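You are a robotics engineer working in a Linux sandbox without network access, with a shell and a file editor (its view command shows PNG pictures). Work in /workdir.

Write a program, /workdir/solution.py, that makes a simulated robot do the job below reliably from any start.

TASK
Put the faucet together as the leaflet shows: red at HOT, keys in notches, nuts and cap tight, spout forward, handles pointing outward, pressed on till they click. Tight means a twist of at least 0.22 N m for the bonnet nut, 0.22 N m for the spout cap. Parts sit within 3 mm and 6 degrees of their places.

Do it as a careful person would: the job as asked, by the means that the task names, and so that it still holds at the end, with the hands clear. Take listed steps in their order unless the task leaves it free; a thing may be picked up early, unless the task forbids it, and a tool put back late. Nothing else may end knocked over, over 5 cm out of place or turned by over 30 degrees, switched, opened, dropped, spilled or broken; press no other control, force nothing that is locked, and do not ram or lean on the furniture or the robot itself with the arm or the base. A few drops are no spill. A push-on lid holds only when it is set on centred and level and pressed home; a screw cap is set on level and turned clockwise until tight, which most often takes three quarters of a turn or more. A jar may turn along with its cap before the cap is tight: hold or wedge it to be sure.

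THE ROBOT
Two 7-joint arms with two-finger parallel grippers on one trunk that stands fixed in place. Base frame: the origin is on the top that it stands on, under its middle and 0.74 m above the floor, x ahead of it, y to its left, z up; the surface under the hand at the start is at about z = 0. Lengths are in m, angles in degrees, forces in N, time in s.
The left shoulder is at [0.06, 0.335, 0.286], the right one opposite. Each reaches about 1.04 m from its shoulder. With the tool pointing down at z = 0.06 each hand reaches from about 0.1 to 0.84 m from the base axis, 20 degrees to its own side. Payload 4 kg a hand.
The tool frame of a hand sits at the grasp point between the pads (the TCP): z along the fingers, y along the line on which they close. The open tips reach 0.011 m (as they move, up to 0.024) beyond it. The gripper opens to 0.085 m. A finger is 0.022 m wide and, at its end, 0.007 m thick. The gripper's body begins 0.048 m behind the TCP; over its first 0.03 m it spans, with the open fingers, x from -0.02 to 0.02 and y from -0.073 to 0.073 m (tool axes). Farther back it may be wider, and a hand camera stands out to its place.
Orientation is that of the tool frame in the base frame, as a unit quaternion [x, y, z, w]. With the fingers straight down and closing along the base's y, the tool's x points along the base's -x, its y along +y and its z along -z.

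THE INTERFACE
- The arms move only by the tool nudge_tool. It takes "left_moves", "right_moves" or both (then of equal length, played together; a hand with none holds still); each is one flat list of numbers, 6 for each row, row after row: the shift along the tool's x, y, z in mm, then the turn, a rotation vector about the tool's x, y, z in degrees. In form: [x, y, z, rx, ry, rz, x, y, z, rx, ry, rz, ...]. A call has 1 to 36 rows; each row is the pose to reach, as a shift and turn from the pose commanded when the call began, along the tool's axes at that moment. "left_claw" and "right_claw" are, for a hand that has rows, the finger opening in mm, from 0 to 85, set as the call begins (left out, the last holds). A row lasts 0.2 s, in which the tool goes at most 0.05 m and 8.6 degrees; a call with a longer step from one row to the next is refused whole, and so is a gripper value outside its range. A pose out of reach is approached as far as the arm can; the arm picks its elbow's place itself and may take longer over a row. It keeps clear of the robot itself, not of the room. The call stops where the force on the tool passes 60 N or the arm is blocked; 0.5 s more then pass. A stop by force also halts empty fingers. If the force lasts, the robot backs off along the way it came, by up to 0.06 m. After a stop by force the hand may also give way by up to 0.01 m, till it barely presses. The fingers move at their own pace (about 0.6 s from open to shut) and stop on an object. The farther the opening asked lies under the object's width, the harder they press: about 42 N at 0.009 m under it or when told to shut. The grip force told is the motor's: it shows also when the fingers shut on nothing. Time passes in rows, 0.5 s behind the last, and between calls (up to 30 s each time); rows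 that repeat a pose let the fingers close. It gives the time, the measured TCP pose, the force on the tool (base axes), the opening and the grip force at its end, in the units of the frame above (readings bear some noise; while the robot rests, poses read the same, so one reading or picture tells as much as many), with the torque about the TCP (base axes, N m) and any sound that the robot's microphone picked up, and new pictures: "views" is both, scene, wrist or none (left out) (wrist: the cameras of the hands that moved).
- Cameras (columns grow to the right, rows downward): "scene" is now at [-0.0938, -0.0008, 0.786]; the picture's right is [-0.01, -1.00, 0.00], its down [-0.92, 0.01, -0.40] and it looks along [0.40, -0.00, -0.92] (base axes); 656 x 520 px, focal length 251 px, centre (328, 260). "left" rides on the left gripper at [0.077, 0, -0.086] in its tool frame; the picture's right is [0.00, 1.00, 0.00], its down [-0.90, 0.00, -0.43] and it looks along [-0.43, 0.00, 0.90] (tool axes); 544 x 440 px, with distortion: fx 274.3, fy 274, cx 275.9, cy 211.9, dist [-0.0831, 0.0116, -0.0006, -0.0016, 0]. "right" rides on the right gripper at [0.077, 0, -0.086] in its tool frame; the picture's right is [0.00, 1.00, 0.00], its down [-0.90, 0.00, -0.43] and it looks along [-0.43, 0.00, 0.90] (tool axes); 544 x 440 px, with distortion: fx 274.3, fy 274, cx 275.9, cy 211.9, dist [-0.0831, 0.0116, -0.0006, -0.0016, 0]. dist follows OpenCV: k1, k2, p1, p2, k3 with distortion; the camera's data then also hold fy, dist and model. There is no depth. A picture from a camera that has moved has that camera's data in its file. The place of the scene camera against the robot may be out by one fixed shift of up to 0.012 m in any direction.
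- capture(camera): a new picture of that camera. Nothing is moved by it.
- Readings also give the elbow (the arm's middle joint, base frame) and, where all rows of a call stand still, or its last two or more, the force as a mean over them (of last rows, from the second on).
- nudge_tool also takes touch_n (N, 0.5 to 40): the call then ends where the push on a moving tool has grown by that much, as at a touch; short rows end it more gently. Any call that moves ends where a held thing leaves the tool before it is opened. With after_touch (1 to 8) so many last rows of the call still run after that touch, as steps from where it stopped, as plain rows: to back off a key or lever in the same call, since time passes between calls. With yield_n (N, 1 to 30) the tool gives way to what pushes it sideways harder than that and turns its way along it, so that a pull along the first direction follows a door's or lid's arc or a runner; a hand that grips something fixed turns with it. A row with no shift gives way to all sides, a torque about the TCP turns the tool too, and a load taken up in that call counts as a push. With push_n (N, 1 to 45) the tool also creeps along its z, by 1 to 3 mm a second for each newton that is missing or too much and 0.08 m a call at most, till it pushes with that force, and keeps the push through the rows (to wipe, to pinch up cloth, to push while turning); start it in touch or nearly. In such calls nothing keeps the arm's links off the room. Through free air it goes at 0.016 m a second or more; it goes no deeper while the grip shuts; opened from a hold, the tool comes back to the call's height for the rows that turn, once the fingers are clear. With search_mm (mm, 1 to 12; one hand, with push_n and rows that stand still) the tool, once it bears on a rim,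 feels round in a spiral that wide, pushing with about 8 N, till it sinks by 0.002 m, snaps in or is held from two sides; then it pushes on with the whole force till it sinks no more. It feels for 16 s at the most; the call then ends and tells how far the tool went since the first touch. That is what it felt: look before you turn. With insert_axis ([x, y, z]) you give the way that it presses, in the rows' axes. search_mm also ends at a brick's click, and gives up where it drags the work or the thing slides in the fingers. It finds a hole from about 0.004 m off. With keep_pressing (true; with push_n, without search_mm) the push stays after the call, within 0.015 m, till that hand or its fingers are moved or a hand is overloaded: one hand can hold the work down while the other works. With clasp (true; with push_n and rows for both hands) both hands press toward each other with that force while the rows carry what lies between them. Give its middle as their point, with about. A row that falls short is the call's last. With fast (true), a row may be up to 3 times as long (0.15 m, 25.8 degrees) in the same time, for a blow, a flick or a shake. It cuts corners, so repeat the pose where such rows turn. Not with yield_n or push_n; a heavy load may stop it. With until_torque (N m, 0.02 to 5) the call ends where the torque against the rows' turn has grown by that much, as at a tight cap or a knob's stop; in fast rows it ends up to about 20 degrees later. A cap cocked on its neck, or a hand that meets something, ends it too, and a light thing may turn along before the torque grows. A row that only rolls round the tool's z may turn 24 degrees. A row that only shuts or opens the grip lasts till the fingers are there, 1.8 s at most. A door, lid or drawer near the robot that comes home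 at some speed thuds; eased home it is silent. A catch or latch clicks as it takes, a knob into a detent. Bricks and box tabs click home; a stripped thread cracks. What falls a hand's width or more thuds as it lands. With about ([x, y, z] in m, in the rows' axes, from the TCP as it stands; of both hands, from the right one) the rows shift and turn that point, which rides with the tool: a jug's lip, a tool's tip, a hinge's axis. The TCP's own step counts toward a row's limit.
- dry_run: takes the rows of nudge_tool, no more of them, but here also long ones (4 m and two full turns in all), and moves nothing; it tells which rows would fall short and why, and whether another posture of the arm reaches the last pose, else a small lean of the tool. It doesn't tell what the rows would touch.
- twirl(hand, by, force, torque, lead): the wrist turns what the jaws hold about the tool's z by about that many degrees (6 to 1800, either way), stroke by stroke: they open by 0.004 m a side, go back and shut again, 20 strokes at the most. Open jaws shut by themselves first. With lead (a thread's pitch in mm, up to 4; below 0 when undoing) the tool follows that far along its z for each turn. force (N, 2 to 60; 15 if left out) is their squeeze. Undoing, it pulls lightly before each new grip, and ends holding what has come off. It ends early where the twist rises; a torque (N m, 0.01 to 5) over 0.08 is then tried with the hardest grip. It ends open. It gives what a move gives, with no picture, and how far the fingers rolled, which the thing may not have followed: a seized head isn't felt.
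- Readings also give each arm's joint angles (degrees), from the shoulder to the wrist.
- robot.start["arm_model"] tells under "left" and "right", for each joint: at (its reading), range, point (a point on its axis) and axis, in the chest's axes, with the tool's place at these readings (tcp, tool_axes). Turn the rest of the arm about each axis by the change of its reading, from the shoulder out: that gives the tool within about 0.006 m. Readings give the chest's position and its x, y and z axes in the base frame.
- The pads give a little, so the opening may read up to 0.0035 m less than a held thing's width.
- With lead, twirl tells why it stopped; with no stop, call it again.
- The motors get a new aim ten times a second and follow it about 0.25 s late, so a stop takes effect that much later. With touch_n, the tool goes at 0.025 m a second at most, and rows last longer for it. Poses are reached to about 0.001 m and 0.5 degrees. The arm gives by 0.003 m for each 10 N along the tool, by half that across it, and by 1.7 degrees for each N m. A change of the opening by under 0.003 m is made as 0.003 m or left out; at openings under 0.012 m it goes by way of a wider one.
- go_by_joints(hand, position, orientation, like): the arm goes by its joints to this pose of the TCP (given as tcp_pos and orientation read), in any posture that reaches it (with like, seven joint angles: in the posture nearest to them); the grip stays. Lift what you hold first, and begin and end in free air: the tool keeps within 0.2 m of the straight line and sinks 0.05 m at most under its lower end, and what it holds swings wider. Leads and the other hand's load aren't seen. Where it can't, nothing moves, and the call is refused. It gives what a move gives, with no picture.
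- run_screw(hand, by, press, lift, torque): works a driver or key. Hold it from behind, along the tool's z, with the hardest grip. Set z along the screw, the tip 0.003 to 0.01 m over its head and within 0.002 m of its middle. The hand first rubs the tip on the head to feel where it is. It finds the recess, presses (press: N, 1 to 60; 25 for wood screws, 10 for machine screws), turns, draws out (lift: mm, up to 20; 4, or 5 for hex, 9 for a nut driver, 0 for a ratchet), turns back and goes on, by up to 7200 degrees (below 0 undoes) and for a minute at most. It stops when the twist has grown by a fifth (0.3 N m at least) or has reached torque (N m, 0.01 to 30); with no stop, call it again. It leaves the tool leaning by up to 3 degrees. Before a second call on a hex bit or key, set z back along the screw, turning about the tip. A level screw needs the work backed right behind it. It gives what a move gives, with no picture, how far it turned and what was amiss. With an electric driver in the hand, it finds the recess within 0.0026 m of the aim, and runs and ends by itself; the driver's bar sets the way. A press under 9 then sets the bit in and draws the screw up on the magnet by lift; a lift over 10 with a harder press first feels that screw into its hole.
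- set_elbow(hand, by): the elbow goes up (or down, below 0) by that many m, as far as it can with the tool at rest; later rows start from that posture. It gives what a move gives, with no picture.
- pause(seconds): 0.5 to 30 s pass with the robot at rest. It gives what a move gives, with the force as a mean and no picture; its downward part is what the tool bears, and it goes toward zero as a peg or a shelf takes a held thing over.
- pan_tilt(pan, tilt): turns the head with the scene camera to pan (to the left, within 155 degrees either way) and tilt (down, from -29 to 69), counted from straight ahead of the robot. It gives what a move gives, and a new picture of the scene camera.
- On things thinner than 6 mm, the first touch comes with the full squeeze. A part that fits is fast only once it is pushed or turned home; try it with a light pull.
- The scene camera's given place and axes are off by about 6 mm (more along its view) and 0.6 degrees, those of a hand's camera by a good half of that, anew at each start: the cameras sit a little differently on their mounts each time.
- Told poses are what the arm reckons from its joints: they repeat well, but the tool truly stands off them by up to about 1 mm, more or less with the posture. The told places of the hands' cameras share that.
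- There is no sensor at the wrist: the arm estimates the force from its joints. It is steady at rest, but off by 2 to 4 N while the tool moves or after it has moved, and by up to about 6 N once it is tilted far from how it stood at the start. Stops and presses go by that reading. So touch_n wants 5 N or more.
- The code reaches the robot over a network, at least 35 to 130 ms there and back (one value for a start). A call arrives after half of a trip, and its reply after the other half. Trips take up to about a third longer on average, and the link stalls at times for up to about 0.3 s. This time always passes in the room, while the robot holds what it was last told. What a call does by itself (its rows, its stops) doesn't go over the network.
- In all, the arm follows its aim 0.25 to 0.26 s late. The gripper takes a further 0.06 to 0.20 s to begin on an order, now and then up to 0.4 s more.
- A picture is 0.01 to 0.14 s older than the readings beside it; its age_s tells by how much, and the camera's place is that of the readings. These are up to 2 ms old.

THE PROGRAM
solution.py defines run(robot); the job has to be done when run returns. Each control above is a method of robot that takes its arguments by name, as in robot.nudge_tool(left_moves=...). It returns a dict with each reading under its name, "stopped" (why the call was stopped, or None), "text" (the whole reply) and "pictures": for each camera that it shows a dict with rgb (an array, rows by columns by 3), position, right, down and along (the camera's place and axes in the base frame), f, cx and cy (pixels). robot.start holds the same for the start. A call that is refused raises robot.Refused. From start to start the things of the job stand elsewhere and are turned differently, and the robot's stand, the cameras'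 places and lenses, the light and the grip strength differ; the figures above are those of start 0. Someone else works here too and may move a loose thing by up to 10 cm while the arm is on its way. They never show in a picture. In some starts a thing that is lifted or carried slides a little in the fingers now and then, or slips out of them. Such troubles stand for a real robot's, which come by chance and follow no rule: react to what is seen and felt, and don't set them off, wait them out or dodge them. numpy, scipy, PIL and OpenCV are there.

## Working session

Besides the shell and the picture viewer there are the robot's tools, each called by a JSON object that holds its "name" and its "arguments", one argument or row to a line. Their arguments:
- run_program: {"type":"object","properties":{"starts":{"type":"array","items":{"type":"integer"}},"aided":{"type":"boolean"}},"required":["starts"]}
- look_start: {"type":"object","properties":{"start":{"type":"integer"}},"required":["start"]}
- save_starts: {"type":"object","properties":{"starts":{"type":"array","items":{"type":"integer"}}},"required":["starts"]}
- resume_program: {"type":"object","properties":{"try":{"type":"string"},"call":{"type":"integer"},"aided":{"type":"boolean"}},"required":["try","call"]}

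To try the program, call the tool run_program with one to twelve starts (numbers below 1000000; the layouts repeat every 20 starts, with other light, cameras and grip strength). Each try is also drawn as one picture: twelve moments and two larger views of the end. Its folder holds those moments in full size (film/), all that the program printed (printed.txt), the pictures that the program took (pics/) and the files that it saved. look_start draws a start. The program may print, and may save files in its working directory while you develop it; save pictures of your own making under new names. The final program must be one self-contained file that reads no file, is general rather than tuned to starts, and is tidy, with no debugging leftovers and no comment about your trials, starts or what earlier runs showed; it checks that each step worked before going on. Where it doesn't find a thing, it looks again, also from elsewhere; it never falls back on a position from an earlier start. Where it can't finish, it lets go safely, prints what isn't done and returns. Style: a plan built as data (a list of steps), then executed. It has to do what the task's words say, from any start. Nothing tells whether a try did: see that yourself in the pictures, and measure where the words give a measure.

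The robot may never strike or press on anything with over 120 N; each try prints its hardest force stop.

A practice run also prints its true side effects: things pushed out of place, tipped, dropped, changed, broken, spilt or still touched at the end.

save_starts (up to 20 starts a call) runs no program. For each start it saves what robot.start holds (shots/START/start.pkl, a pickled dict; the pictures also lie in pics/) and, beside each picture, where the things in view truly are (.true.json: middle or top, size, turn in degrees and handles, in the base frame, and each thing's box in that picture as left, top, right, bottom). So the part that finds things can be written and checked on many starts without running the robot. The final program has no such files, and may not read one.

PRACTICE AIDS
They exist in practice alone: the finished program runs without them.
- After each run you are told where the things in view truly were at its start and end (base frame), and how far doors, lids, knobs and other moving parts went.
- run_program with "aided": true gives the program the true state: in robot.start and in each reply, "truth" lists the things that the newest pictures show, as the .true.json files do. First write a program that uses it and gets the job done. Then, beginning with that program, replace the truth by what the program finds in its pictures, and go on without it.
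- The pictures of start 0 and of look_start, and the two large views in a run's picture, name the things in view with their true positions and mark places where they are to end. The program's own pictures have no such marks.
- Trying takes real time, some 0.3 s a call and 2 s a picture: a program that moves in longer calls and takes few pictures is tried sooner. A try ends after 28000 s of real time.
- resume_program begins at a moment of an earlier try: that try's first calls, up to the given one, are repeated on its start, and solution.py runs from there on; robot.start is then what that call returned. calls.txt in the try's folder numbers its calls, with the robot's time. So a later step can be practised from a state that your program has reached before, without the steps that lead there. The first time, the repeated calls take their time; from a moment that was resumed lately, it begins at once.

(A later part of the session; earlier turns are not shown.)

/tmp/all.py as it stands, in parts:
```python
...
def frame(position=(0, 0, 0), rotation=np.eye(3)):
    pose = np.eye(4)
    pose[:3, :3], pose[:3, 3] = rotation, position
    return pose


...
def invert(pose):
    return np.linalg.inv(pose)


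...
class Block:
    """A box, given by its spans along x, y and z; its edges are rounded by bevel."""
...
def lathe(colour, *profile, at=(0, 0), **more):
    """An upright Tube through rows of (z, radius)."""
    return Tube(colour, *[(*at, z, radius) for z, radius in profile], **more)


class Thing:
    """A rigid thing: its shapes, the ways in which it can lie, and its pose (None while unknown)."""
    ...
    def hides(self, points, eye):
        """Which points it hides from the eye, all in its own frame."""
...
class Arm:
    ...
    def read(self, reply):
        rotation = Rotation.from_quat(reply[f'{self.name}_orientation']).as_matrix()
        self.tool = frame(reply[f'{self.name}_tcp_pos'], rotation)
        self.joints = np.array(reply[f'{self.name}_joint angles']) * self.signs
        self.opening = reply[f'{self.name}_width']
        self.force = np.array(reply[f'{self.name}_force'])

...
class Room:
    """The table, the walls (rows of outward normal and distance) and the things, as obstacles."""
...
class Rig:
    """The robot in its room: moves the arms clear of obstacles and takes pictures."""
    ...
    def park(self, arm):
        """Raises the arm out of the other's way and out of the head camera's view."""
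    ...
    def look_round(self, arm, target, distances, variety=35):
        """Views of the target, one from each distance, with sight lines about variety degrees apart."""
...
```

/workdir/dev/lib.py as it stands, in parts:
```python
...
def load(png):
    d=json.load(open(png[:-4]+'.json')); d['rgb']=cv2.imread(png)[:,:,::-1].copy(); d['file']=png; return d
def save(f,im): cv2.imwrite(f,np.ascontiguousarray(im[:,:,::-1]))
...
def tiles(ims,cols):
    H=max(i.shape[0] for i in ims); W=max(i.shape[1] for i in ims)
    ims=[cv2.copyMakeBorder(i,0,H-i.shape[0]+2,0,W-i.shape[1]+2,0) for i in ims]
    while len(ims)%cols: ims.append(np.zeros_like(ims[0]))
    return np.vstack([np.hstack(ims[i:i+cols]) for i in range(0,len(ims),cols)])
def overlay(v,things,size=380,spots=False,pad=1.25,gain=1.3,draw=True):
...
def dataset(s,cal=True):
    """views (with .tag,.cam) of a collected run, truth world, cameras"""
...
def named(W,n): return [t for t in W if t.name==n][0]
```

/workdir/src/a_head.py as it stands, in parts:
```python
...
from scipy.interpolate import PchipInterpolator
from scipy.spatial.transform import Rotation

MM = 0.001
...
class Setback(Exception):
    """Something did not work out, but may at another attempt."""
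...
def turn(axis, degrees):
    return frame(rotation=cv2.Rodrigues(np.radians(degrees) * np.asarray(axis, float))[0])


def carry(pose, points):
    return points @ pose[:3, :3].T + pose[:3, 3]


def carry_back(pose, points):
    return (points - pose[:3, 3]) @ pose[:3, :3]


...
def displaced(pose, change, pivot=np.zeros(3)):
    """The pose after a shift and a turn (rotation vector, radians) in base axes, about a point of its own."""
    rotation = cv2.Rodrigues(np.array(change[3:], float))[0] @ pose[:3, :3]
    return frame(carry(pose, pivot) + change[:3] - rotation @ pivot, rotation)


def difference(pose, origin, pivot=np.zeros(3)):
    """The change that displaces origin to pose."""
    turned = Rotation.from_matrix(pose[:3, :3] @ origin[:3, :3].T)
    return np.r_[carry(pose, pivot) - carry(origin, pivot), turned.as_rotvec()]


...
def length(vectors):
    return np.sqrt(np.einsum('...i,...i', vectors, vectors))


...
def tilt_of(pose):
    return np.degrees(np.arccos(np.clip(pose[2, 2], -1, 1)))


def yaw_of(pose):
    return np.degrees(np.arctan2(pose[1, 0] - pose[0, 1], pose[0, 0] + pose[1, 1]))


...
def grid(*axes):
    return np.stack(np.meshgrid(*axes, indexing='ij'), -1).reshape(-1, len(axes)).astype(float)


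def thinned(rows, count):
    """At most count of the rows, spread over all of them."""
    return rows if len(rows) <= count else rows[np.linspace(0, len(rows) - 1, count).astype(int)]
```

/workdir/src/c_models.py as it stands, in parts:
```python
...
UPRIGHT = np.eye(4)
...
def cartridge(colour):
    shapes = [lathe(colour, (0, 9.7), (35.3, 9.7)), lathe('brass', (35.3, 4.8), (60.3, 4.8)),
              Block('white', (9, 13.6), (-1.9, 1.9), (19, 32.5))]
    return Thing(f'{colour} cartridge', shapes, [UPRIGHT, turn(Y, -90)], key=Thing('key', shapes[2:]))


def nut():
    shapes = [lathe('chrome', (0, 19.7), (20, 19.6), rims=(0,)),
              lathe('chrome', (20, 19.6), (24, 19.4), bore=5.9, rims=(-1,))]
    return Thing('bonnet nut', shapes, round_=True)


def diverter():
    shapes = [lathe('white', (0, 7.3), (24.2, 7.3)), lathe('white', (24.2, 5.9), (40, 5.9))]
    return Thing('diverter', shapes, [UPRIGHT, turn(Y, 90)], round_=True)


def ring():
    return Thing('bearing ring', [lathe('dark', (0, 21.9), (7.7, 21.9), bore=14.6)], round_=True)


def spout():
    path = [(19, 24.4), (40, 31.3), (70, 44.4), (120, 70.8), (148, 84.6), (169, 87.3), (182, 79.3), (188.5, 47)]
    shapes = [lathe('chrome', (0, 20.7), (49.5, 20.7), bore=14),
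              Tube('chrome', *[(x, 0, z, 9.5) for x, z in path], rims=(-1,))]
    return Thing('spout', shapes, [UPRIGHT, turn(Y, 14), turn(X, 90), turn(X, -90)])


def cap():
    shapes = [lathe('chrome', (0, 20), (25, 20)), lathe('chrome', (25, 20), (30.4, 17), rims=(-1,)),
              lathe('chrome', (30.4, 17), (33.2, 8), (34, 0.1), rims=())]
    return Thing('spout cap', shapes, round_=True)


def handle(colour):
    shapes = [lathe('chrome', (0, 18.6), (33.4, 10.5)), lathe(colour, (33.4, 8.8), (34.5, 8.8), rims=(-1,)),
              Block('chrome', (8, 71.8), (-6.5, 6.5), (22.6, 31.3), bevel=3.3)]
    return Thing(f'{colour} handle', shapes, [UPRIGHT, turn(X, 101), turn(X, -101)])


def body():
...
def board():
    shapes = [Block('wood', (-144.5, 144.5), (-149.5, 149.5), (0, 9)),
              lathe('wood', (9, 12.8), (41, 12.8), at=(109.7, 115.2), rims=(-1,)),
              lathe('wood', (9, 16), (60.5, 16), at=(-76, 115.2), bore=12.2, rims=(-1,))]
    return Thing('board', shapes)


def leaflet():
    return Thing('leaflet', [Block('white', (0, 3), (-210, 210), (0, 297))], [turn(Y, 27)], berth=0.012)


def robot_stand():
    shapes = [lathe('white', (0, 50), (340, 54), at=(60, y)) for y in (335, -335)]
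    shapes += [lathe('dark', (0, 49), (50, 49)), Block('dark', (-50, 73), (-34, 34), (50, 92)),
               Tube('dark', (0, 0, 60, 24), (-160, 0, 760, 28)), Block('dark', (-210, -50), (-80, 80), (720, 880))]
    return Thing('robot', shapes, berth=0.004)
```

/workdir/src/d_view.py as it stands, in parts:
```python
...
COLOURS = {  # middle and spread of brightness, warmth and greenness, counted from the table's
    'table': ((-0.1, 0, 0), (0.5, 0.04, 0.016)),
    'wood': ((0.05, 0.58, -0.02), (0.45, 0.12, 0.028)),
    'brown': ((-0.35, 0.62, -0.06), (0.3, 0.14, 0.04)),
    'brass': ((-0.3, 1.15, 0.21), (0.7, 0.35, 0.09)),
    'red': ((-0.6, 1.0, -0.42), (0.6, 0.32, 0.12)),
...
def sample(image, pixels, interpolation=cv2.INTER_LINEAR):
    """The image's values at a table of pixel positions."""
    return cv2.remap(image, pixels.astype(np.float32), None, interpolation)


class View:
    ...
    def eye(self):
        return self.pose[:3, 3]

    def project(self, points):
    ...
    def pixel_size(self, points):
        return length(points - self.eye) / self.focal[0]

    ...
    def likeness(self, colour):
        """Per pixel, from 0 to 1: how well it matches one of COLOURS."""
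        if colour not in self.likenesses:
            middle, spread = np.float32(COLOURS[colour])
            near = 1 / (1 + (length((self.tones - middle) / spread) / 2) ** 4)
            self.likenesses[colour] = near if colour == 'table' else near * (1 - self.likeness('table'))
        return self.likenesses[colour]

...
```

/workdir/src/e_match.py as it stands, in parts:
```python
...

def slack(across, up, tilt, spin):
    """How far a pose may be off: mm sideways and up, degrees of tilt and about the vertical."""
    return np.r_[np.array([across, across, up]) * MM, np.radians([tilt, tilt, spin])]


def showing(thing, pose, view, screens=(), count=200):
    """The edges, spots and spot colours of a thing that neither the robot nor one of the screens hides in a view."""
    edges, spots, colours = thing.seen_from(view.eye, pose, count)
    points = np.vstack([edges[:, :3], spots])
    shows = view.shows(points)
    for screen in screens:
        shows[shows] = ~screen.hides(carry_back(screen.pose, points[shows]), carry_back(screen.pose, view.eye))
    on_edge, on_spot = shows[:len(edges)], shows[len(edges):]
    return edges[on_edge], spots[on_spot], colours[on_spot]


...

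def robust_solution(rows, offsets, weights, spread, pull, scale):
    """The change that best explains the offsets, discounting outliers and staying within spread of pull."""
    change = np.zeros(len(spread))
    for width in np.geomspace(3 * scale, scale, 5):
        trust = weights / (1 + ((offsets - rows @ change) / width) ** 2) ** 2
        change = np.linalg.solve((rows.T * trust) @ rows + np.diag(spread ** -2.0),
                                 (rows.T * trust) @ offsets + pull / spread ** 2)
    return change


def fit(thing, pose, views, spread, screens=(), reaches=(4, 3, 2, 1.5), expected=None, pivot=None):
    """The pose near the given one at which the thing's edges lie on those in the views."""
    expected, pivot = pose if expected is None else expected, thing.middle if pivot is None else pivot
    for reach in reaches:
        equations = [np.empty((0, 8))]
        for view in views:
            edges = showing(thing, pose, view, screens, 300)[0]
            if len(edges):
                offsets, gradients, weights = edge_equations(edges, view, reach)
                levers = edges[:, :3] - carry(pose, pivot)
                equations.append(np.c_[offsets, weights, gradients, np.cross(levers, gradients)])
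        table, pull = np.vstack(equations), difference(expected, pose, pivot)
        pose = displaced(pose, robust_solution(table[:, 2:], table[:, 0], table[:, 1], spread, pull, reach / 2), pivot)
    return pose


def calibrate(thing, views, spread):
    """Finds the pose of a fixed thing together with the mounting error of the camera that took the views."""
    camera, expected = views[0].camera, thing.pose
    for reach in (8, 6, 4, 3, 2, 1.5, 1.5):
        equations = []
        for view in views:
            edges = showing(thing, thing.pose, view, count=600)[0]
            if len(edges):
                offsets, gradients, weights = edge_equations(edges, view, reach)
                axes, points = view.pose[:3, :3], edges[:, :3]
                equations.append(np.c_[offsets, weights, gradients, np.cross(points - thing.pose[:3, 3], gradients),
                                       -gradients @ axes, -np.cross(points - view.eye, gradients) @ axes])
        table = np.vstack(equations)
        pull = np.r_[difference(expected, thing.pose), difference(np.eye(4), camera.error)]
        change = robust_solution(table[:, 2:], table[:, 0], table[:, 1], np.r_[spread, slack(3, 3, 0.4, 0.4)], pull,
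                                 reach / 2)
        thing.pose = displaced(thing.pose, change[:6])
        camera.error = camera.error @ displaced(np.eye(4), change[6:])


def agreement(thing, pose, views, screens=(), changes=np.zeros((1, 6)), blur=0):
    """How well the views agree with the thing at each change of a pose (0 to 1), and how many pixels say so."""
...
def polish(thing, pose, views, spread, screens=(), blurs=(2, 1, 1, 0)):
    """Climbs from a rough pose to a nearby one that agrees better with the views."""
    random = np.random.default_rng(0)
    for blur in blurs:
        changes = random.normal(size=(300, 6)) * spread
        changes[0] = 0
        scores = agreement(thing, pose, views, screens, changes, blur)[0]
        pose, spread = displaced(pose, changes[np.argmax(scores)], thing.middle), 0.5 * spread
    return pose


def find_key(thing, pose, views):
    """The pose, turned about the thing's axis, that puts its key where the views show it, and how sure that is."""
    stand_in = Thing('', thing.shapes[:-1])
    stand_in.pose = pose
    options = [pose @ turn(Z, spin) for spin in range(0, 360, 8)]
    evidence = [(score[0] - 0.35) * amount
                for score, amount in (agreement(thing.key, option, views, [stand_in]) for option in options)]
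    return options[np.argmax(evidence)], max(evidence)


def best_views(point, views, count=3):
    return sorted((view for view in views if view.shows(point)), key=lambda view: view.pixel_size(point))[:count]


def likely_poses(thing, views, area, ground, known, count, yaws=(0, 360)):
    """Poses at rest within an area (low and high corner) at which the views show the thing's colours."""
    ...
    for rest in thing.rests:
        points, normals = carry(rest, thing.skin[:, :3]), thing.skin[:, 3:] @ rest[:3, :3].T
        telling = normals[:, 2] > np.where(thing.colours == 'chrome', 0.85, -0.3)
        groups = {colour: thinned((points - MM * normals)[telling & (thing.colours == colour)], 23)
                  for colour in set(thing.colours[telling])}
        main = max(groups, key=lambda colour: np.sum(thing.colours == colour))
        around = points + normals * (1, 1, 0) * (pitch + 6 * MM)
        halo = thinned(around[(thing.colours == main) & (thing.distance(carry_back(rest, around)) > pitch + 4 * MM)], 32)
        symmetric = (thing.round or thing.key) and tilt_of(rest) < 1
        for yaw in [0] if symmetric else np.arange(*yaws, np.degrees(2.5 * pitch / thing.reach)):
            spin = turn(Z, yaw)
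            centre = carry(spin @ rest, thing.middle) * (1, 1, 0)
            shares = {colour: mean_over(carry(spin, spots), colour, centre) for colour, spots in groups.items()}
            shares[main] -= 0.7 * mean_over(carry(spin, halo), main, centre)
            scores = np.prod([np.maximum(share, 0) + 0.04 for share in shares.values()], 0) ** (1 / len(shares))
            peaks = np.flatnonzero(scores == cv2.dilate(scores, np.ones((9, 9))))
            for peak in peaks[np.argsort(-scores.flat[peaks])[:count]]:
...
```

View /tmp/a.png

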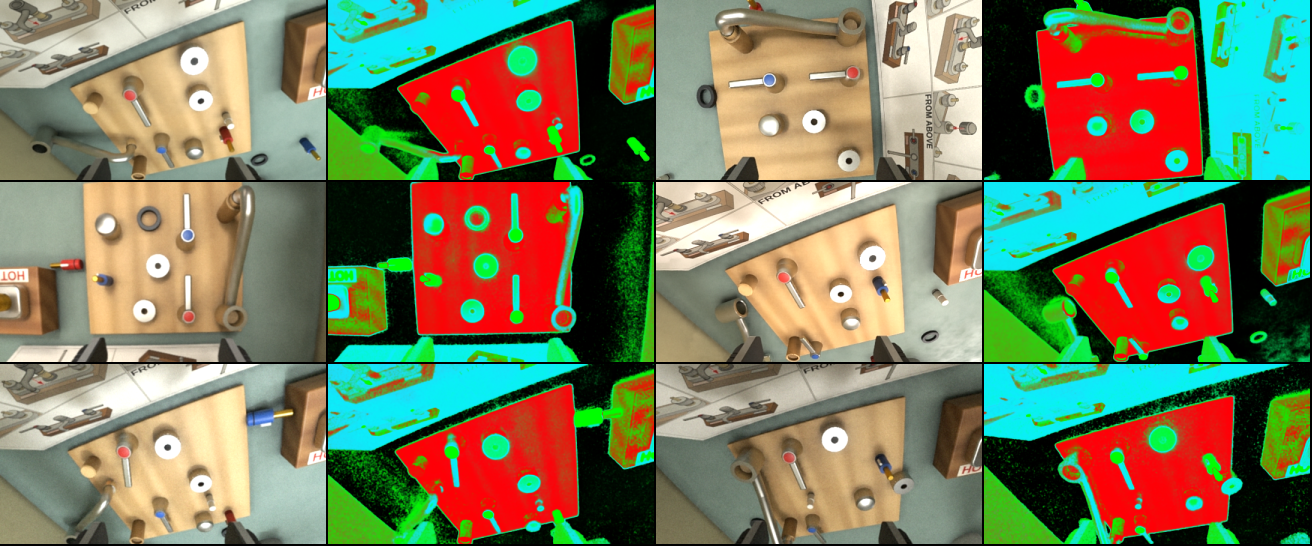

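```bash
cd /workdir && python3 - <<'E'
p='src/d_view.py'; s=open(p).read()
s=s.replace("""            self.likenesses[colour] = near if colour == 'table' else near * (1 - self.likeness('table'))
""","""            if colour == 'chrome':
                near = (0.65 + 0.35 * near) * (1 - self.likeness('wood'))
            self.likenesses[colour] = near if colour == 'table' else near * (1 - self.likeness('table'))
""").replace('''"""Per pixel, from 0 to 1: how well it matches one of COLOURS."""''','''"""Per pixel, from 0 to 1: how well it matches one of COLOURS. Chrome may mirror almost any."""''')
open(p,'w').write(s)

p='src/c_models.py'; s=open(p).read()
s=s.replace("""    shapes = [lathe(colour, (0, 9.7), (35.3, 9.7)), lathe('brass', (35.3, 4.8), (60.3, 4.8)),
              Block('white', (9, 13.6), (-1.9, 1.9), (19, 32.5))]
    return Thing(f'{colour} cartridge', shapes, [UPRIGHT, turn(Y, -90)], key=Thing('key', shapes[2:]))
""","""    shapes = [lathe(colour, (0, 9.7), (35.3, 9.7)), lathe('brass', (35.3, 4.8), (60.3, 4.8))]
    key = Thing('key', [Block('white', (9, 13.6), (-1.9, 1.9), (19, 32.5))])
    return Thing(f'{colour} cartridge', shapes, [UPRIGHT, turn(Y, -90)], round_=True, key=key, berth=0.002)
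""")
s=s.replace("return Thing('bonnet nut', shapes, round_=True)","return Thing('bonnet nut', shapes, [UPRIGHT, turn(Y, 90), turn(Y, 180)], round_=True)")
s=s.replace("return Thing('spout cap', shapes, round_=True)","return Thing('spout cap', shapes, [UPRIGHT, turn(Y, 90), turn(Y, 180)], round_=True)")
open(p,'w').write(s)

p='src/e_match.py'; s=open(p).read()
a=s.index("def slack("); b=s.index("def showing(")
s=s[:a]+'''def slack(shifts=(0, 0, 0), turns=(0, 0, 0), axes=np.eye(3)):
    """The ways in which a pose may be off, one in each column: by mm along and by degrees about the axes."""
    ways = block_diag(axes * np.multiply(shifts, MM), axes * np.radians(turns))
    return ways[:, ways.any(0)]


'''+s[b:]
a=s.index("def robust_solution("); b=s.index("def fit(")
s=s[:a]+'''def robust_solution(table, spread, pull, scale):
    """The change within spread of pull that best solves rows of (offset, weight, gradient), discounting outliers."""
    offsets, weights, rows = table[:, 0], table[:, 1], table[:, 2:] @ spread
    prior, amounts = np.linalg.lstsq(spread, pull, rcond=None)[0], np.zeros(spread.shape[1])
    for width in np.geomspace(3 * scale, scale, 5):
        trusted = rows.T * weights / (1 + ((offsets - rows @ amounts) / width) ** 2) ** 2
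        amounts = np.linalg.solve(trusted @ rows + np.eye(len(amounts)), trusted @ offsets + prior)
    return spread @ amounts


'''+s[b:]
s=s.replace("""        table, pull = np.vstack(equations), difference(expected, pose, pivot)
        pose = displaced(pose, robust_solution(table[:, 2:], table[:, 0], table[:, 1], spread, pull, reach / 2), pivot)
""","""        change = robust_solution(np.vstack(equations), spread, difference(expected, pose, pivot), reach / 2)
        pose = displaced(pose, change, pivot)
""")
s=s.replace("""    camera, expected = views[0].camera, thing.pose
    for reach in (8, 6, 4, 3, 2, 1.5, 1.5):
        equations = []
""","""    camera, expected = views[0].camera, thing.pose
    spread = block_diag(spread, slack((3, 3, 5), (0.45, 0.45, 0.45)))
    for reach in (8, 6, 4, 3, 2, 1.5, 1.5):
        equations = [np.empty((0, 14))]
""")
s=s.replace("""        table = np.vstack(equations)
        pull = np.r_[difference(expected, thing.pose), difference(np.eye(4), camera.error)]
        change = robust_solution(table[:, 2:], table[:, 0], table[:, 1], np.r_[spread, slack(3, 3, 0.4, 0.4)], pull,
                                 reach / 2)
""","""        pull = np.r_[difference(expected, thing.pose), difference(np.eye(4), camera.error)]
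        change = robust_solution(np.vstack(equations), spread, pull, reach / 2)
""")
s=s.replace("changes = random.normal(size=(300, 6)) * spread\n","changes = random.normal(size=(300, spread.shape[1])) @ spread.T\n")
a=s.index("def find_key("); b=s.index("def best_views(")
s=s[:a]+'''def confidence(thing, pose, views, screens=()):
    """The agreement, discounted where little of the thing shows."""
    score, amount = agreement(thing, pose, views, screens)
    return score[0] * amount / (amount + 0.5 * thing.reach / MM)


def find_key(thing, views, screens, spins=range(0, 360, 8)):
    """The thing's pose, turned about its axis so that the key is where the views show it, or None."""
    options, screens = [thing.pose @ turn(Z, spin) for spin in spins], [thing, *screens]
    evidence = [(score[0] - 0.35) * amount
                for score, amount in (agreement(thing.key, option, views, screens) for option in options)]
    if max(evidence) < 3:
        return None
    about_axis = slack(turns=(0, 0, 5), axes=thing.pose[:3, :3])
    return fit(thing.key, options[np.argmax(evidence)], views, about_axis, screens, (2, 1.5, 1.5), pivot=np.zeros(3))


'''+s[b:]
s=s.replace("symmetric = (thing.round or thing.key) and tilt_of(rest) < 1","symmetric = thing.round and abs(rest[2, 2]) > 0.99")
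open(p,'w').write(s)
p='src/a_head.py'; s=open(p).read()
s=s.replace("from scipy.spatial","from scipy.linalg import block_diag\nfrom scipy.spatial"); open(p,'w').write(s)
E
cat > src/h_bench.py <<'E'


# ---------------------------------------------------------------- finding things

WORK_AREA = ((-0.1, -0.6), (0.8, 0.75))
CLOSE_ENOUGH = 1.7 * MM  # the pixel size at which a part can be told from the others


class Bench:
    """The things on the table, and the looking that keeps their poses up to date."""

    def __init__(self, robot, parts):
        self.parts, self.body, self.board, self.leaflet, self.stand = parts, body(), board(), leaflet(), robot_stand()
        self.stand.pose = np.eye(4)
        self.room = Room([self.stand, self.body, self.board, self.leaflet, *parts])
        self.rig = Rig(robot, self.room)
        self.views = [self.rig.view(robot.start['pictures']['scene'])]
        self.table_edges = np.empty((0, 4))
        self.body_poses = {}

    def placed(self, *but):
        return [thing for thing in self.room.things if thing.pose is not None and thing not in but]

    def screens(self, thing):
        """The things that may hide it."""
        return self.placed(thing, self.board)

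    def missing(self):
        return [part for part in self.parts if part.pose is None and all(arm.load is not part for arm in self.rig.arms)]

    def ground(self, points):
        """The height of what a loose part would lie on at each of the points."""
        heights = np.zeros(len(points))
        for thing in (self.board, self.body):
            for block in thing.shapes[:2] if thing.pose is not None else ():
                if isinstance(block, Block):
                    over = np.all(np.abs(carry_back(thing.pose, points) - block.centre)[:, :2] < block.half[:2], 1)
                    heights[over] = np.maximum(heights[over], (block.centre + block.half)[2])
        return heights

    def on_table(self, points, margin):
        return np.all(points @ self.table_edges[:, :3].T < self.table_edges[:, 3] - margin, 1)

    def survey(self):
        """Finds the faucet and the room round it, and calibrates the cameras on the faucet."""
        for pan in (0, 35, -35, 70, -70):
            if self.find_large(self.body, 0.5):
                break
            self.views = [self.rig.turn_head(pan)]
        else:
            raise Setback('the faucet body is nowhere in sight')
        self.find_furniture()
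        for arm in sorted(self.rig.arms, key=lambda arm: -arm.tool[2, 3]):
            self.rig.park(arm)
        self.look_from_head()
        head_view, rough = self.views[-1], slack((12, 12, 1), (0.1, 0.1, 1.5))
        for arm in self.rig.arms[::-1]:
            views = self.rig.look_round(arm, carry(self.body.pose, 0.07 * Z), (0.28, 0.24, 0.28, 0.24), 60)
            if len(views) < 3:
                raise Setback(f'the {arm.name} hand cannot look at the faucet body')
            self.body.pose = polish(self.body, self.body.pose, views, slack((10, 10, 0), (0, 0, 1)), blurs=(2, 2, 1))
            calibrate(self.body, views, rough)
            if confidence(self.body, self.body.pose, views) < 0.45:
                raise Setback('the faucet body is not where it seemed to be')
            self.body_poses[arm] = self.body.pose
            self.views += views
            calibrate(self.body, [head_view], slack((0.5, 0.5, 0.5)))
            self.find_furniture([head_view])
        self.find_parts()

    def look_from_head(self):
        middle = carry(self.body.pose, np.array([-0.1, 0.22, 0]))
        self.views = [self.rig.turn_head(np.degrees(np.arctan2(middle[1], middle[0] + 0.09)))]
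        self.find_furniture()

    def find_large(self, thing, least, views=None, yaws=(0, 360)):
        """Looks for the body, the board or the leaflet; it keeps its pose if there is no better one."""
        views, known = views or self.views, self.placed(thing, *self.parts)
        poses = likely_poses(thing, views, ((-0.2, -0.9), (1, 0.9)), lambda at: np.zeros(len(at)), known, 5, yaws)
        poses = [polish(thing, pose, views, slack((reach, reach, 0), (0, 0, 4))) for pose in poses for reach in (12, 30)]
        poses = [fit(thing, pose, views, slack((10, 10, 0), (0, 0, 3))) for pose in poses]
        poses += [] if thing.pose is None else [thing.pose]
        scores = [agreement(thing, pose, views)[0][0] for pose in poses]
        if max(scores, default=0) > least:
            thing.pose = poses[np.argmax(scores)]
        return thing.pose is not None

    def find_furniture(self, views=None):
        """The leaflet and the board, which face the user as the faucet does, and the table's edges and walls."""
        for thing in (self.leaflet, self.board):
            self.find_large(thing, 0.3, views, yaw_of(self.body.pose) + np.array([-35, 35]))
        view = (views or self.views)[0]
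        points = carry(self.body.pose, grid(np.arange(-1, 0.6, 0.006), np.arange(-1.2, 1.2, 0.006), [0]))
        shown = view.shows(points).reshape(-1, 400)
        table = shown & (sample(view.likeness('table'), view.project(points).reshape(-1, 400, 2)) > 0.6)
        table = cv2.morphologyEx(table.astype(np.uint8), cv2.MORPH_OPEN, np.ones((7, 7))).ravel() > 0
        edges, walls = [], []
        for normal in (X, Y, -Y, -X) @ self.body.pose[:3, :3].T:
            along = points @ normal
            edges.append([*normal, np.percentile(along[table], 99.8) if table.any() else 0])
            if len(edges) < 4 and np.sum(shown.ravel() & (along > edges[-1][3] + 0.03)) > 1500:
                walls.append(edges[-1])
        self.table_edges, self.room.walls = np.array(edges), np.array(walls).reshape(-1, 4)

    def look(self, target, distances, variety=35):
        """Adds views of the target, by the hand that is best placed for it."""
        def awkwardness(arm):
            return abs(length((target - arm.shoulder)[:2]) - 0.45) + 0.12 * (arm in self.rig.parked)

        for arm in sorted(self.rig.arms, key=awkwardness):
            views = self.rig.look_round(arm, target, distances, variety)
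            if views:
                self.views += views
                return views
        return []

    def find_parts(self, wanted=None):
        """Looks until all parts are found: over the board, at doubtful spots, then wherever no close view has been."""
        centre = (self.body if self.board.pose is None else self.board).centre if wanted is None else wanted
        self.look(centre, (0.36, 0.36), 40)
        if self.board.pose is not None:
            self.board.pose = fit(self.board, self.board.pose, self.views, slack((6, 6, 0), (0, 0, 2)),
                                  [self.body], (8, 6, 4, 2))
        cells = grid(*[np.arange(low, high, 0.04) for low, high in zip(*WORK_AREA)], [0.02])
        cells = cells[self.on_table(cells, 0.01) & (self.room.gaps(np.c_[cells + 0.03 * Z, np.zeros(len(cells))]) > 0)]
        cells, visited = cells[np.argsort(length(cells - centre))], []
        for _ in range(16):
            doubtful = self.identify()
            if not self.missing():
                return
            targets = [*doubtful, *cells[~self.seen_closely(cells)]]
            targets = [spot for spot in targets if all(length(spot - other) > 0.05 for other in visited)]
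            for target in targets[:8]:
                visited.append(target)
                if self.look(target, (0.29,)):
                    break
            else:
                return

    def seen_closely(self, points):
        seen = np.zeros(len(points), bool)
        for view in self.views:
            shows = view.shows(points) & (view.pixel_size(points) < CLOSE_ENOUGH)
            for thing in self.placed(self.board):
                shows[shows] = ~thing.hides(carry_back(thing.pose, points[shows] + 0.02 * Z),
                                            carry_back(thing.pose, view.eye))
            seen |= shows
        return seen

    def is_vacant(self, thing, pose):
        """Whether the thing could be at the pose without being in a wall or in another thing."""
        points = carry(pose, np.vstack([thinned(thing.skin[:, :3], 60), thing.middle]))
        gaps = self.room.gaps(np.c_[points, np.zeros(len(points))], (thing, self.board, self.leaflet), table=False)
        return np.mean(gaps < 0) < 0.12 and self.on_table(points[-1:], 0)[0]

    def identify(self):
        """Places the missing parts that the views show clearly, the clearest first; returns the doubtful spots."""
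        guesses, doubtful = {}, []
        for part in self.missing():
            if part.name not in guesses:
                poses = likely_poses(part, self.views, WORK_AREA, self.ground, self.placed(self.board), 7)
                guesses[part.name] = [self.appraise(part, pose) for pose in poses if self.is_vacant(part, pose)]
        ranked = [(score, pose, part) for part in self.missing() for score, pose in guesses[part.name]]
        for score, pose, part in sorted(ranked, key=lambda guess: -guess[0]):
            if part.pose is None and score > 0.22 and self.is_vacant(part, pose):
                centre = carry(pose, part.middle)
                if score > SURE and self.seen_closely(centre[None])[0]:
                    part.pose = pose
                else:
                    doubtful.append((part, centre))
        return [centre for part, centre in doubtful if part.pose is None]

    def appraise(self, part, pose):
        """The confidence in a part near a pose, and its best pose there."""
        views, screens = best_views(carry(pose, part.middle), self.views), self.screens(part)
        spin = 0 if part.round and abs(pose[2, 2]) > 0.99 else 10
        pose = polish(part, pose, views, slack((6, 6, 0), (0, 0, spin)), screens)
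        return confidence(part, pose, views, screens), pose


SURE = 0.5
E
cat > /tmp/t10.py <<'E'
import sys; sys.path.insert(0,'/workdir/dev')
from lib import *
class Fake:
    def __init__(s,n): s.start=pickle.load(open(f'/workdir/shots/{n%20}/start.pkl','rb'))
def parts(): return [spout(),handle('red'),handle('blue'),cartridge('red'),cartridge('blue'),cap(),nut(),nut(),ring(),diverter()]
def bench(s):
    V,W,cams=dataset(s); b=Bench(Fake(s),parts()); b.body.pose=named(W,'faucet body').pose
    S=[v for v in V if v.tag=='scene'][-1:]; calibrate(b.body,S,slack((.5,.5,.5))); b.views=S; b.find_furniture()
    return b,V,W,S
if __name__=='__main__':
  for s in map(int,sys.argv[1:]):
    t0=time.time(); b,V,W,S=bench(s); Bp=b.body.pose
    print(s,'edges',np.array([e[3]-e[:3]@Bp[:3,3] for e in b.table_edges]),len(b.room.walls),*[(difference(t.pose,named(W,t.name).pose,t.middle)*[1e3,1e3,1,1,1,57])[[0,1,5]].round() for t in (b.board,b.leaflet)],end=' ')
    b.views=S+[v for v in V if v.tag in('wide','body')]
    b.board.pose=fit(b.board,b.board.pose,b.views,slack((6,6,0),(0,0,2)),[b.body],(8,6,4,2)); print((difference(b.board.pose,named(W,'board').pose)*[1e3,1e3,1,1,1,57])[[0,1,5]].round(1))
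    D=b.identify(); print('   ',end='')
    for t in b.parts:
        tr=[x for x in W if x.name==t.name]
        if t.pose is None:
            print(t.name[:6],'MISS',[f'{b.appraise(t,x.pose)[0]:.2f}' for x in tr],[any(length(d-x.centre)<.04 for d in D) for x in tr],end=' | '); continue
        d=min([length(t.centre-x.centre)*1000 for x in tr]+[999]); print(f"{t.name[:6]} {confidence(t,t.pose,best_views(t.centre,b.views),b.screens(t)):.2f} {d:.0f}{'!!' if d>12 else ''}",end=' | ')
    print(len(D),round(time.time()-t0))
E
sed -i 's/^_src=/os.environ["OMP_NUM_THREADS"]=os.environ["OPENBLAS_NUM_THREADS"]="1"\n_src=/' dev/lib.py
(python3 /tmp/t10.py 0 13 21 23 24 26 27 > /tmp/o1 2>&1 & python3 /tmp/t10.py 28 29 30 32 36 38 >/tmp/o2 2>&1; wait; cat /tmp/o1 /tmp/o2)
```

```text
0 edges [0.28 0.69 1.13 0.5 ] 2 [ 1.  1. -0.] [17. -2. -0.] [-0.6  1.3 -0.2]
   spout MISS ['0.37'] [False] | red ha 0.67 2 | blue h MISS ['0.25'] [False] | red ca 0.68 3 | blue c 0.69 4 | spout  0.71 2 | bonnet MISS ['0.62', '0.71'] [False, False] | bonnet MISS ['0.62', '0.71'] [False, False] | bearin 0.76 1 | divert MISS [] [] | 14 46
13 edges [0.29 0.68 0.67 0.5 ] 2 [-1.  1.  0.] [19. -6.  1.] [ 1.   0.3 -0.1]
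   spout 0.57 2 | red ha 0.69 2 | blue h 0.67 1 | red ca MISS ['0.49'] [True] | blue c 0.75 2 | spout  0.70 0 | bonnet 0.77 0 | bonnet 0.77 0 | bearin 0.71 6 | divert MISS ['0.47'] [False] | 8 42
21 edges [0.28 0.69 0.67 0.5 ] 2 [ 2. -1. -0.] [17. -2. -0.] [-0.6  0.9  0. ]
   spout MISS ['0.09'] [False] | red ha 0.71 2 | blue h 0.71 2 | red ca 0.64 1 | blue c 0.66 4 | spout  0.73 2 | bonnet 0.51 131!! | bonnet MISS ['0.71', '0.73'] [False, False] | bearin 0.79 1 | divert MISS ['0.67'] [False] | 10 44
23 edges [0.28 0.68 0.91 0.5 ] 2 [-1.  1.  0.] [16. -0.  0.] [ 0.5  0.4 -0.2]
   spout MISS ['0.32'] [False] | red ha 0.59 1 | blue h 0.71 1 | red ca 0.63 2 | blue c MISS ['0.17'] [True] | spout  0.70 1 | bonnet MISS ['0.66', '0.70'] [False, False] | bonnet MISS ['0.66', '0.70'] [False, False] | bearin 0.74 1 | divert MISS ['0.54'] [False] | 17 45
24 edges [0.28 0.68 0.89 0.5 ] 2 [ 1. -2.  0.] [13. -2. -0.] [-0.5  1.1  0.2]
   spout 0.55 2 | red ha 0.61 2 | blue h 0.73 1 | red ca 0.51 1 | blue c 0.62 4 | spout  0.73 1 | bonnet MISS ['0.60', '0.72'] [False, False] | bonnet MISS ['0.60', '0.72'] [False, False] | bearin 0.57 8 | divert 0.60 3 | 6 45
26 edges [0.29 0.68 0.64 0.5 ] 2 [-1. -0.  0.] [12. -8.  0.] [-0.1 -0.1  0.3]
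   spout MISS ['0.54'] [False] | red ha 0.69 1 | blue h 0.66 1 | red ca 0.63 2 | blue c 0.67 3 | spout  0.70 1 | bonnet 0.75 1 | bonnet 0.53 154!! | bearin 0.76 1 | divert MISS ['0.66'] [False] | 6 45
27 edges [0.28 0.68 0.71 0.5 ] 2 [ 1.  0. -0.] [14. -1. -0.] [-0.5 -0.3  0.1]
   spout MISS ['0.38'] [False] | red ha 0.62 0 | blue h 0.70 1 | red ca 0.69 2 | blue c 0.78 1 | spout  0.72 1 | bonnet MISS ['0.61', '0.73'] [False, False] | bonnet MISS ['0.61', '0.73'] [False, False] | bearin 0.82 1 | divert 0.50 219!! | 12 39
28 edges [0.29 0.68 0.56 0.5 ] 2 [-0.  1. -0.] [18.  0. -0.] [ 0.4 -0.4 -0. ]
   spout MISS ['0.48'] [False] | red ha 0.66 2 | blue h 0.66 2 | red ca 0.67 3 | blue c 0.69 2 | spout  0.71 1 | bonnet MISS ['0.70', '0.69'] [False, False] | bonnet MISS ['0.70', '0.69'] [False, False] | bearin 0.60 7 | divert MISS ['0.43'] [False] | 20 46
29 edges [0.28 0.68 0.9  0.49] 2 [ 2. -3. -0.] [10. -2. -0.] [-0.2 -0.3 -0.5]
   spout MISS ['0.52'] [False] | red ha 0.57 1 | blue h 0.71 1 | red ca 0.61 3 | blue c 0.65 2 | spout  0.75 1 | bonnet MISS ['0.63', '0.72'] [False, False] | bonnet MISS ['0.63', '0.72'] [False, False] | bearin 0.70 1 | divert MISS ['0.54'] [False] | 5 48
30 edges [0.29 0.69 0.82 0.5 ] 2 [-1.  2.  0.] [20. -1.  0.] [ 0.2  0.7 -0.1]
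   spout MISS ['0.57'] [False] | red ha 0.66 1 | blue h 0.70 1 | red ca 0.66 3 | blue c MISS ['0.45'] [True] | spout  0.67 1 | bonnet 0.55 79!! | bonnet 0.50 97!! | bearin 0.63 5 | divert MISS ['0.48'] [False] | 14 43
32 edges [0.28 0.68 0.94 0.5 ] 2 [-1.  1.  0.] [15. -1.  1.] [-1.3  0.1  0.1]
   spout MISS ['0.46'] [False] | red ha 0.60 2 | blue h 0.71 2 | red ca 0.70 2 | blue c 0.67 3 | spout  0.73 1 | bonnet 0.54 164!! | bonnet MISS ['0.66', '0.74'] [False, False] | bearin 0.80 1 | divert 0.53 999!! | 6 43
36 edges [0.28 0.68 0.8  0.49] 2 [-2. -1.  0.] [ 5. -5.  0.] [ 0.  -0.4 -0. ]
   spout 0.58 2 | red ha 0.67 1 | blue h 0.70 2 | red ca 0.60 1 | blue c 0.70 2 | spout  0.73 1 | bonnet 0.73 1 | bonnet 0.73 1 | bearin 0.54 0 | divert 0.47 308!! | 0 45
38 edges [0.28 0.68 0.73 0.5 ] 2 [ 2. -2. -0.] [14. -2. -0.] [-0.8  0.6  0.1]
   spout MISS ['0.29'] [False] | red ha 0.64 2 | blue h 0.73 1 | red ca 0.71 2 | blue c 0.77 1 | spout  0.72 1 | bonnet 0.55 156!! | bonnet MISS ['0.69', '0.75'] [False, False] | bearin 0.76 1 | divert 0.56 313!! | 5 46
```

```bash
cd /workdir && cat > /tmp/t11.py <<'E'
import sys; sys.path.insert(0,'/tmp')
from t10 import *
ims=[]
for s in (21,30):
    b,V,W,S=bench(s); b.views=S+[v for v in V if v.tag in('wide','body')]
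    v=S[0]; im=cv2.resize(np.clip(v.rgb*1.3,0,255).astype(np.uint8),None,fx=2,fy=2)
    for t,c in ((nut(),(255,0,0)),(diverter(),(0,0,255)),(spout(),(255,0,255))):
        for i,p in enumerate(likely_poses(t,b.views,WORK_AREA,b.ground,b.placed(b.board),10)):
            u=(v.project(carry(p,t.middle))*2).astype(int); cv2.putText(im,str(i),(u[0]-4,u[1]+4),0,.5,c,2)
    ims.append(im[150:750,250:950])
save('/tmp/a.png',tiles(ims,2))
E
python3 /tmp/t11.py
```

```text
(no output)
```

View /tmp/a.png

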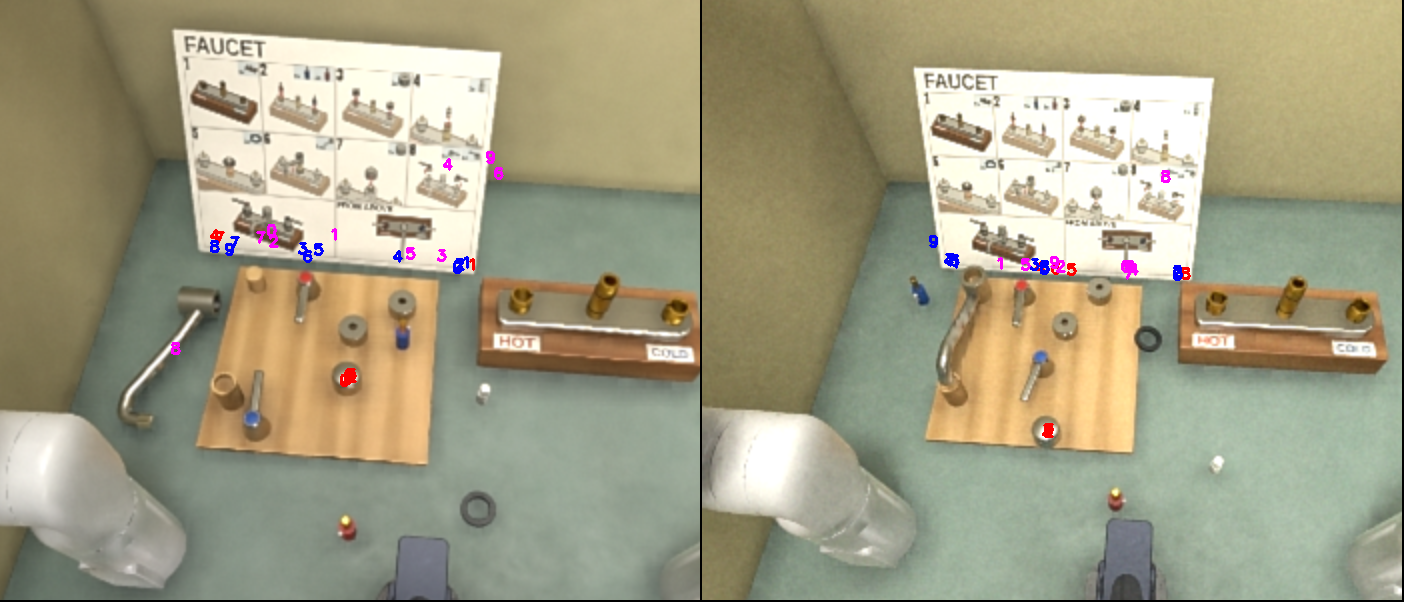

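```bash
cd /workdir && cat > /tmp/t11.py <<'E'
import sys; sys.path.insert(0,'/tmp')
from t10 import *
ims=[]
for s in (21,30,13,0):
    b,V,W,S=bench(s); vs=S+[v for v in V if v.tag in('wide','body')]; t=b.leaflet; tr=named(W,'leaflet')
    for H in (297,305,315):
        t2=Thing('leaflet',[Block('white',(0,3),(-210,210),(0,H))]); p=fit(t2,tr.pose,vs,slack((20,20,20),(3,5,3)),[b.body],(10,8,6,4,3,2,2))
        print(s,H,(invert(frame([*tr.true['centre'][:2],0])@turn(Z,yaw_of(tr.pose)))@p)[:3,3]*1000,round(tilt_of(p),1),agreement(t2,p,vs,[b.body])[0])
    if s in(21,30):
        ims+=[overlay(v,[tr],440,pad=1.1,gain=1) for v in S+[v for v in V if v.tag=='wide'][:1]]
print(tr.true)
save('/tmp/a.png',tiles(ims[:3],3))
E
python3 /tmp/t11.py
```

```text
21 297 [-96.96   1.19   9.38] 30.2 [0.92]
21 305 [-97.32   0.77   4.15] 28.1 [0.91]
21 315 [-99.33   2.89  -6.7 ] 27.2 [0.78]
30 297 [-97.2    0.94   8.07] 30.6 [0.85]
30 305 [-95.95   0.82   4.48] 29.0 [0.86]
30 315 [-96.61   0.73   6.32] 30.2 [0.8]
13 297 [-96.42   0.2    7.71] 30.2 [0.88]
13 305 [-95.25   0.38   4.69] 28.8 [0.91]
13 315 [-95.72   0.38   5.82] 29.4 [0.81]
0 297 [-97.63   1.2    7.47] 30.4 [0.88]
0 305 [-97.46   1.15   5.43] 29.4 [0.89]
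0 315 [-97.58   1.15   6.45] 29.9 [0.82]
{'name': 'leaflet', 'centre': [0.544, 0.08, 0.133], 'size': [0.42, 0.193, 0.265], 'yaw': -90.0, 'tilt': 0, 'foot_top_z': [0.0, 0.265], 'box': [249, 151, 568, 437]}
```

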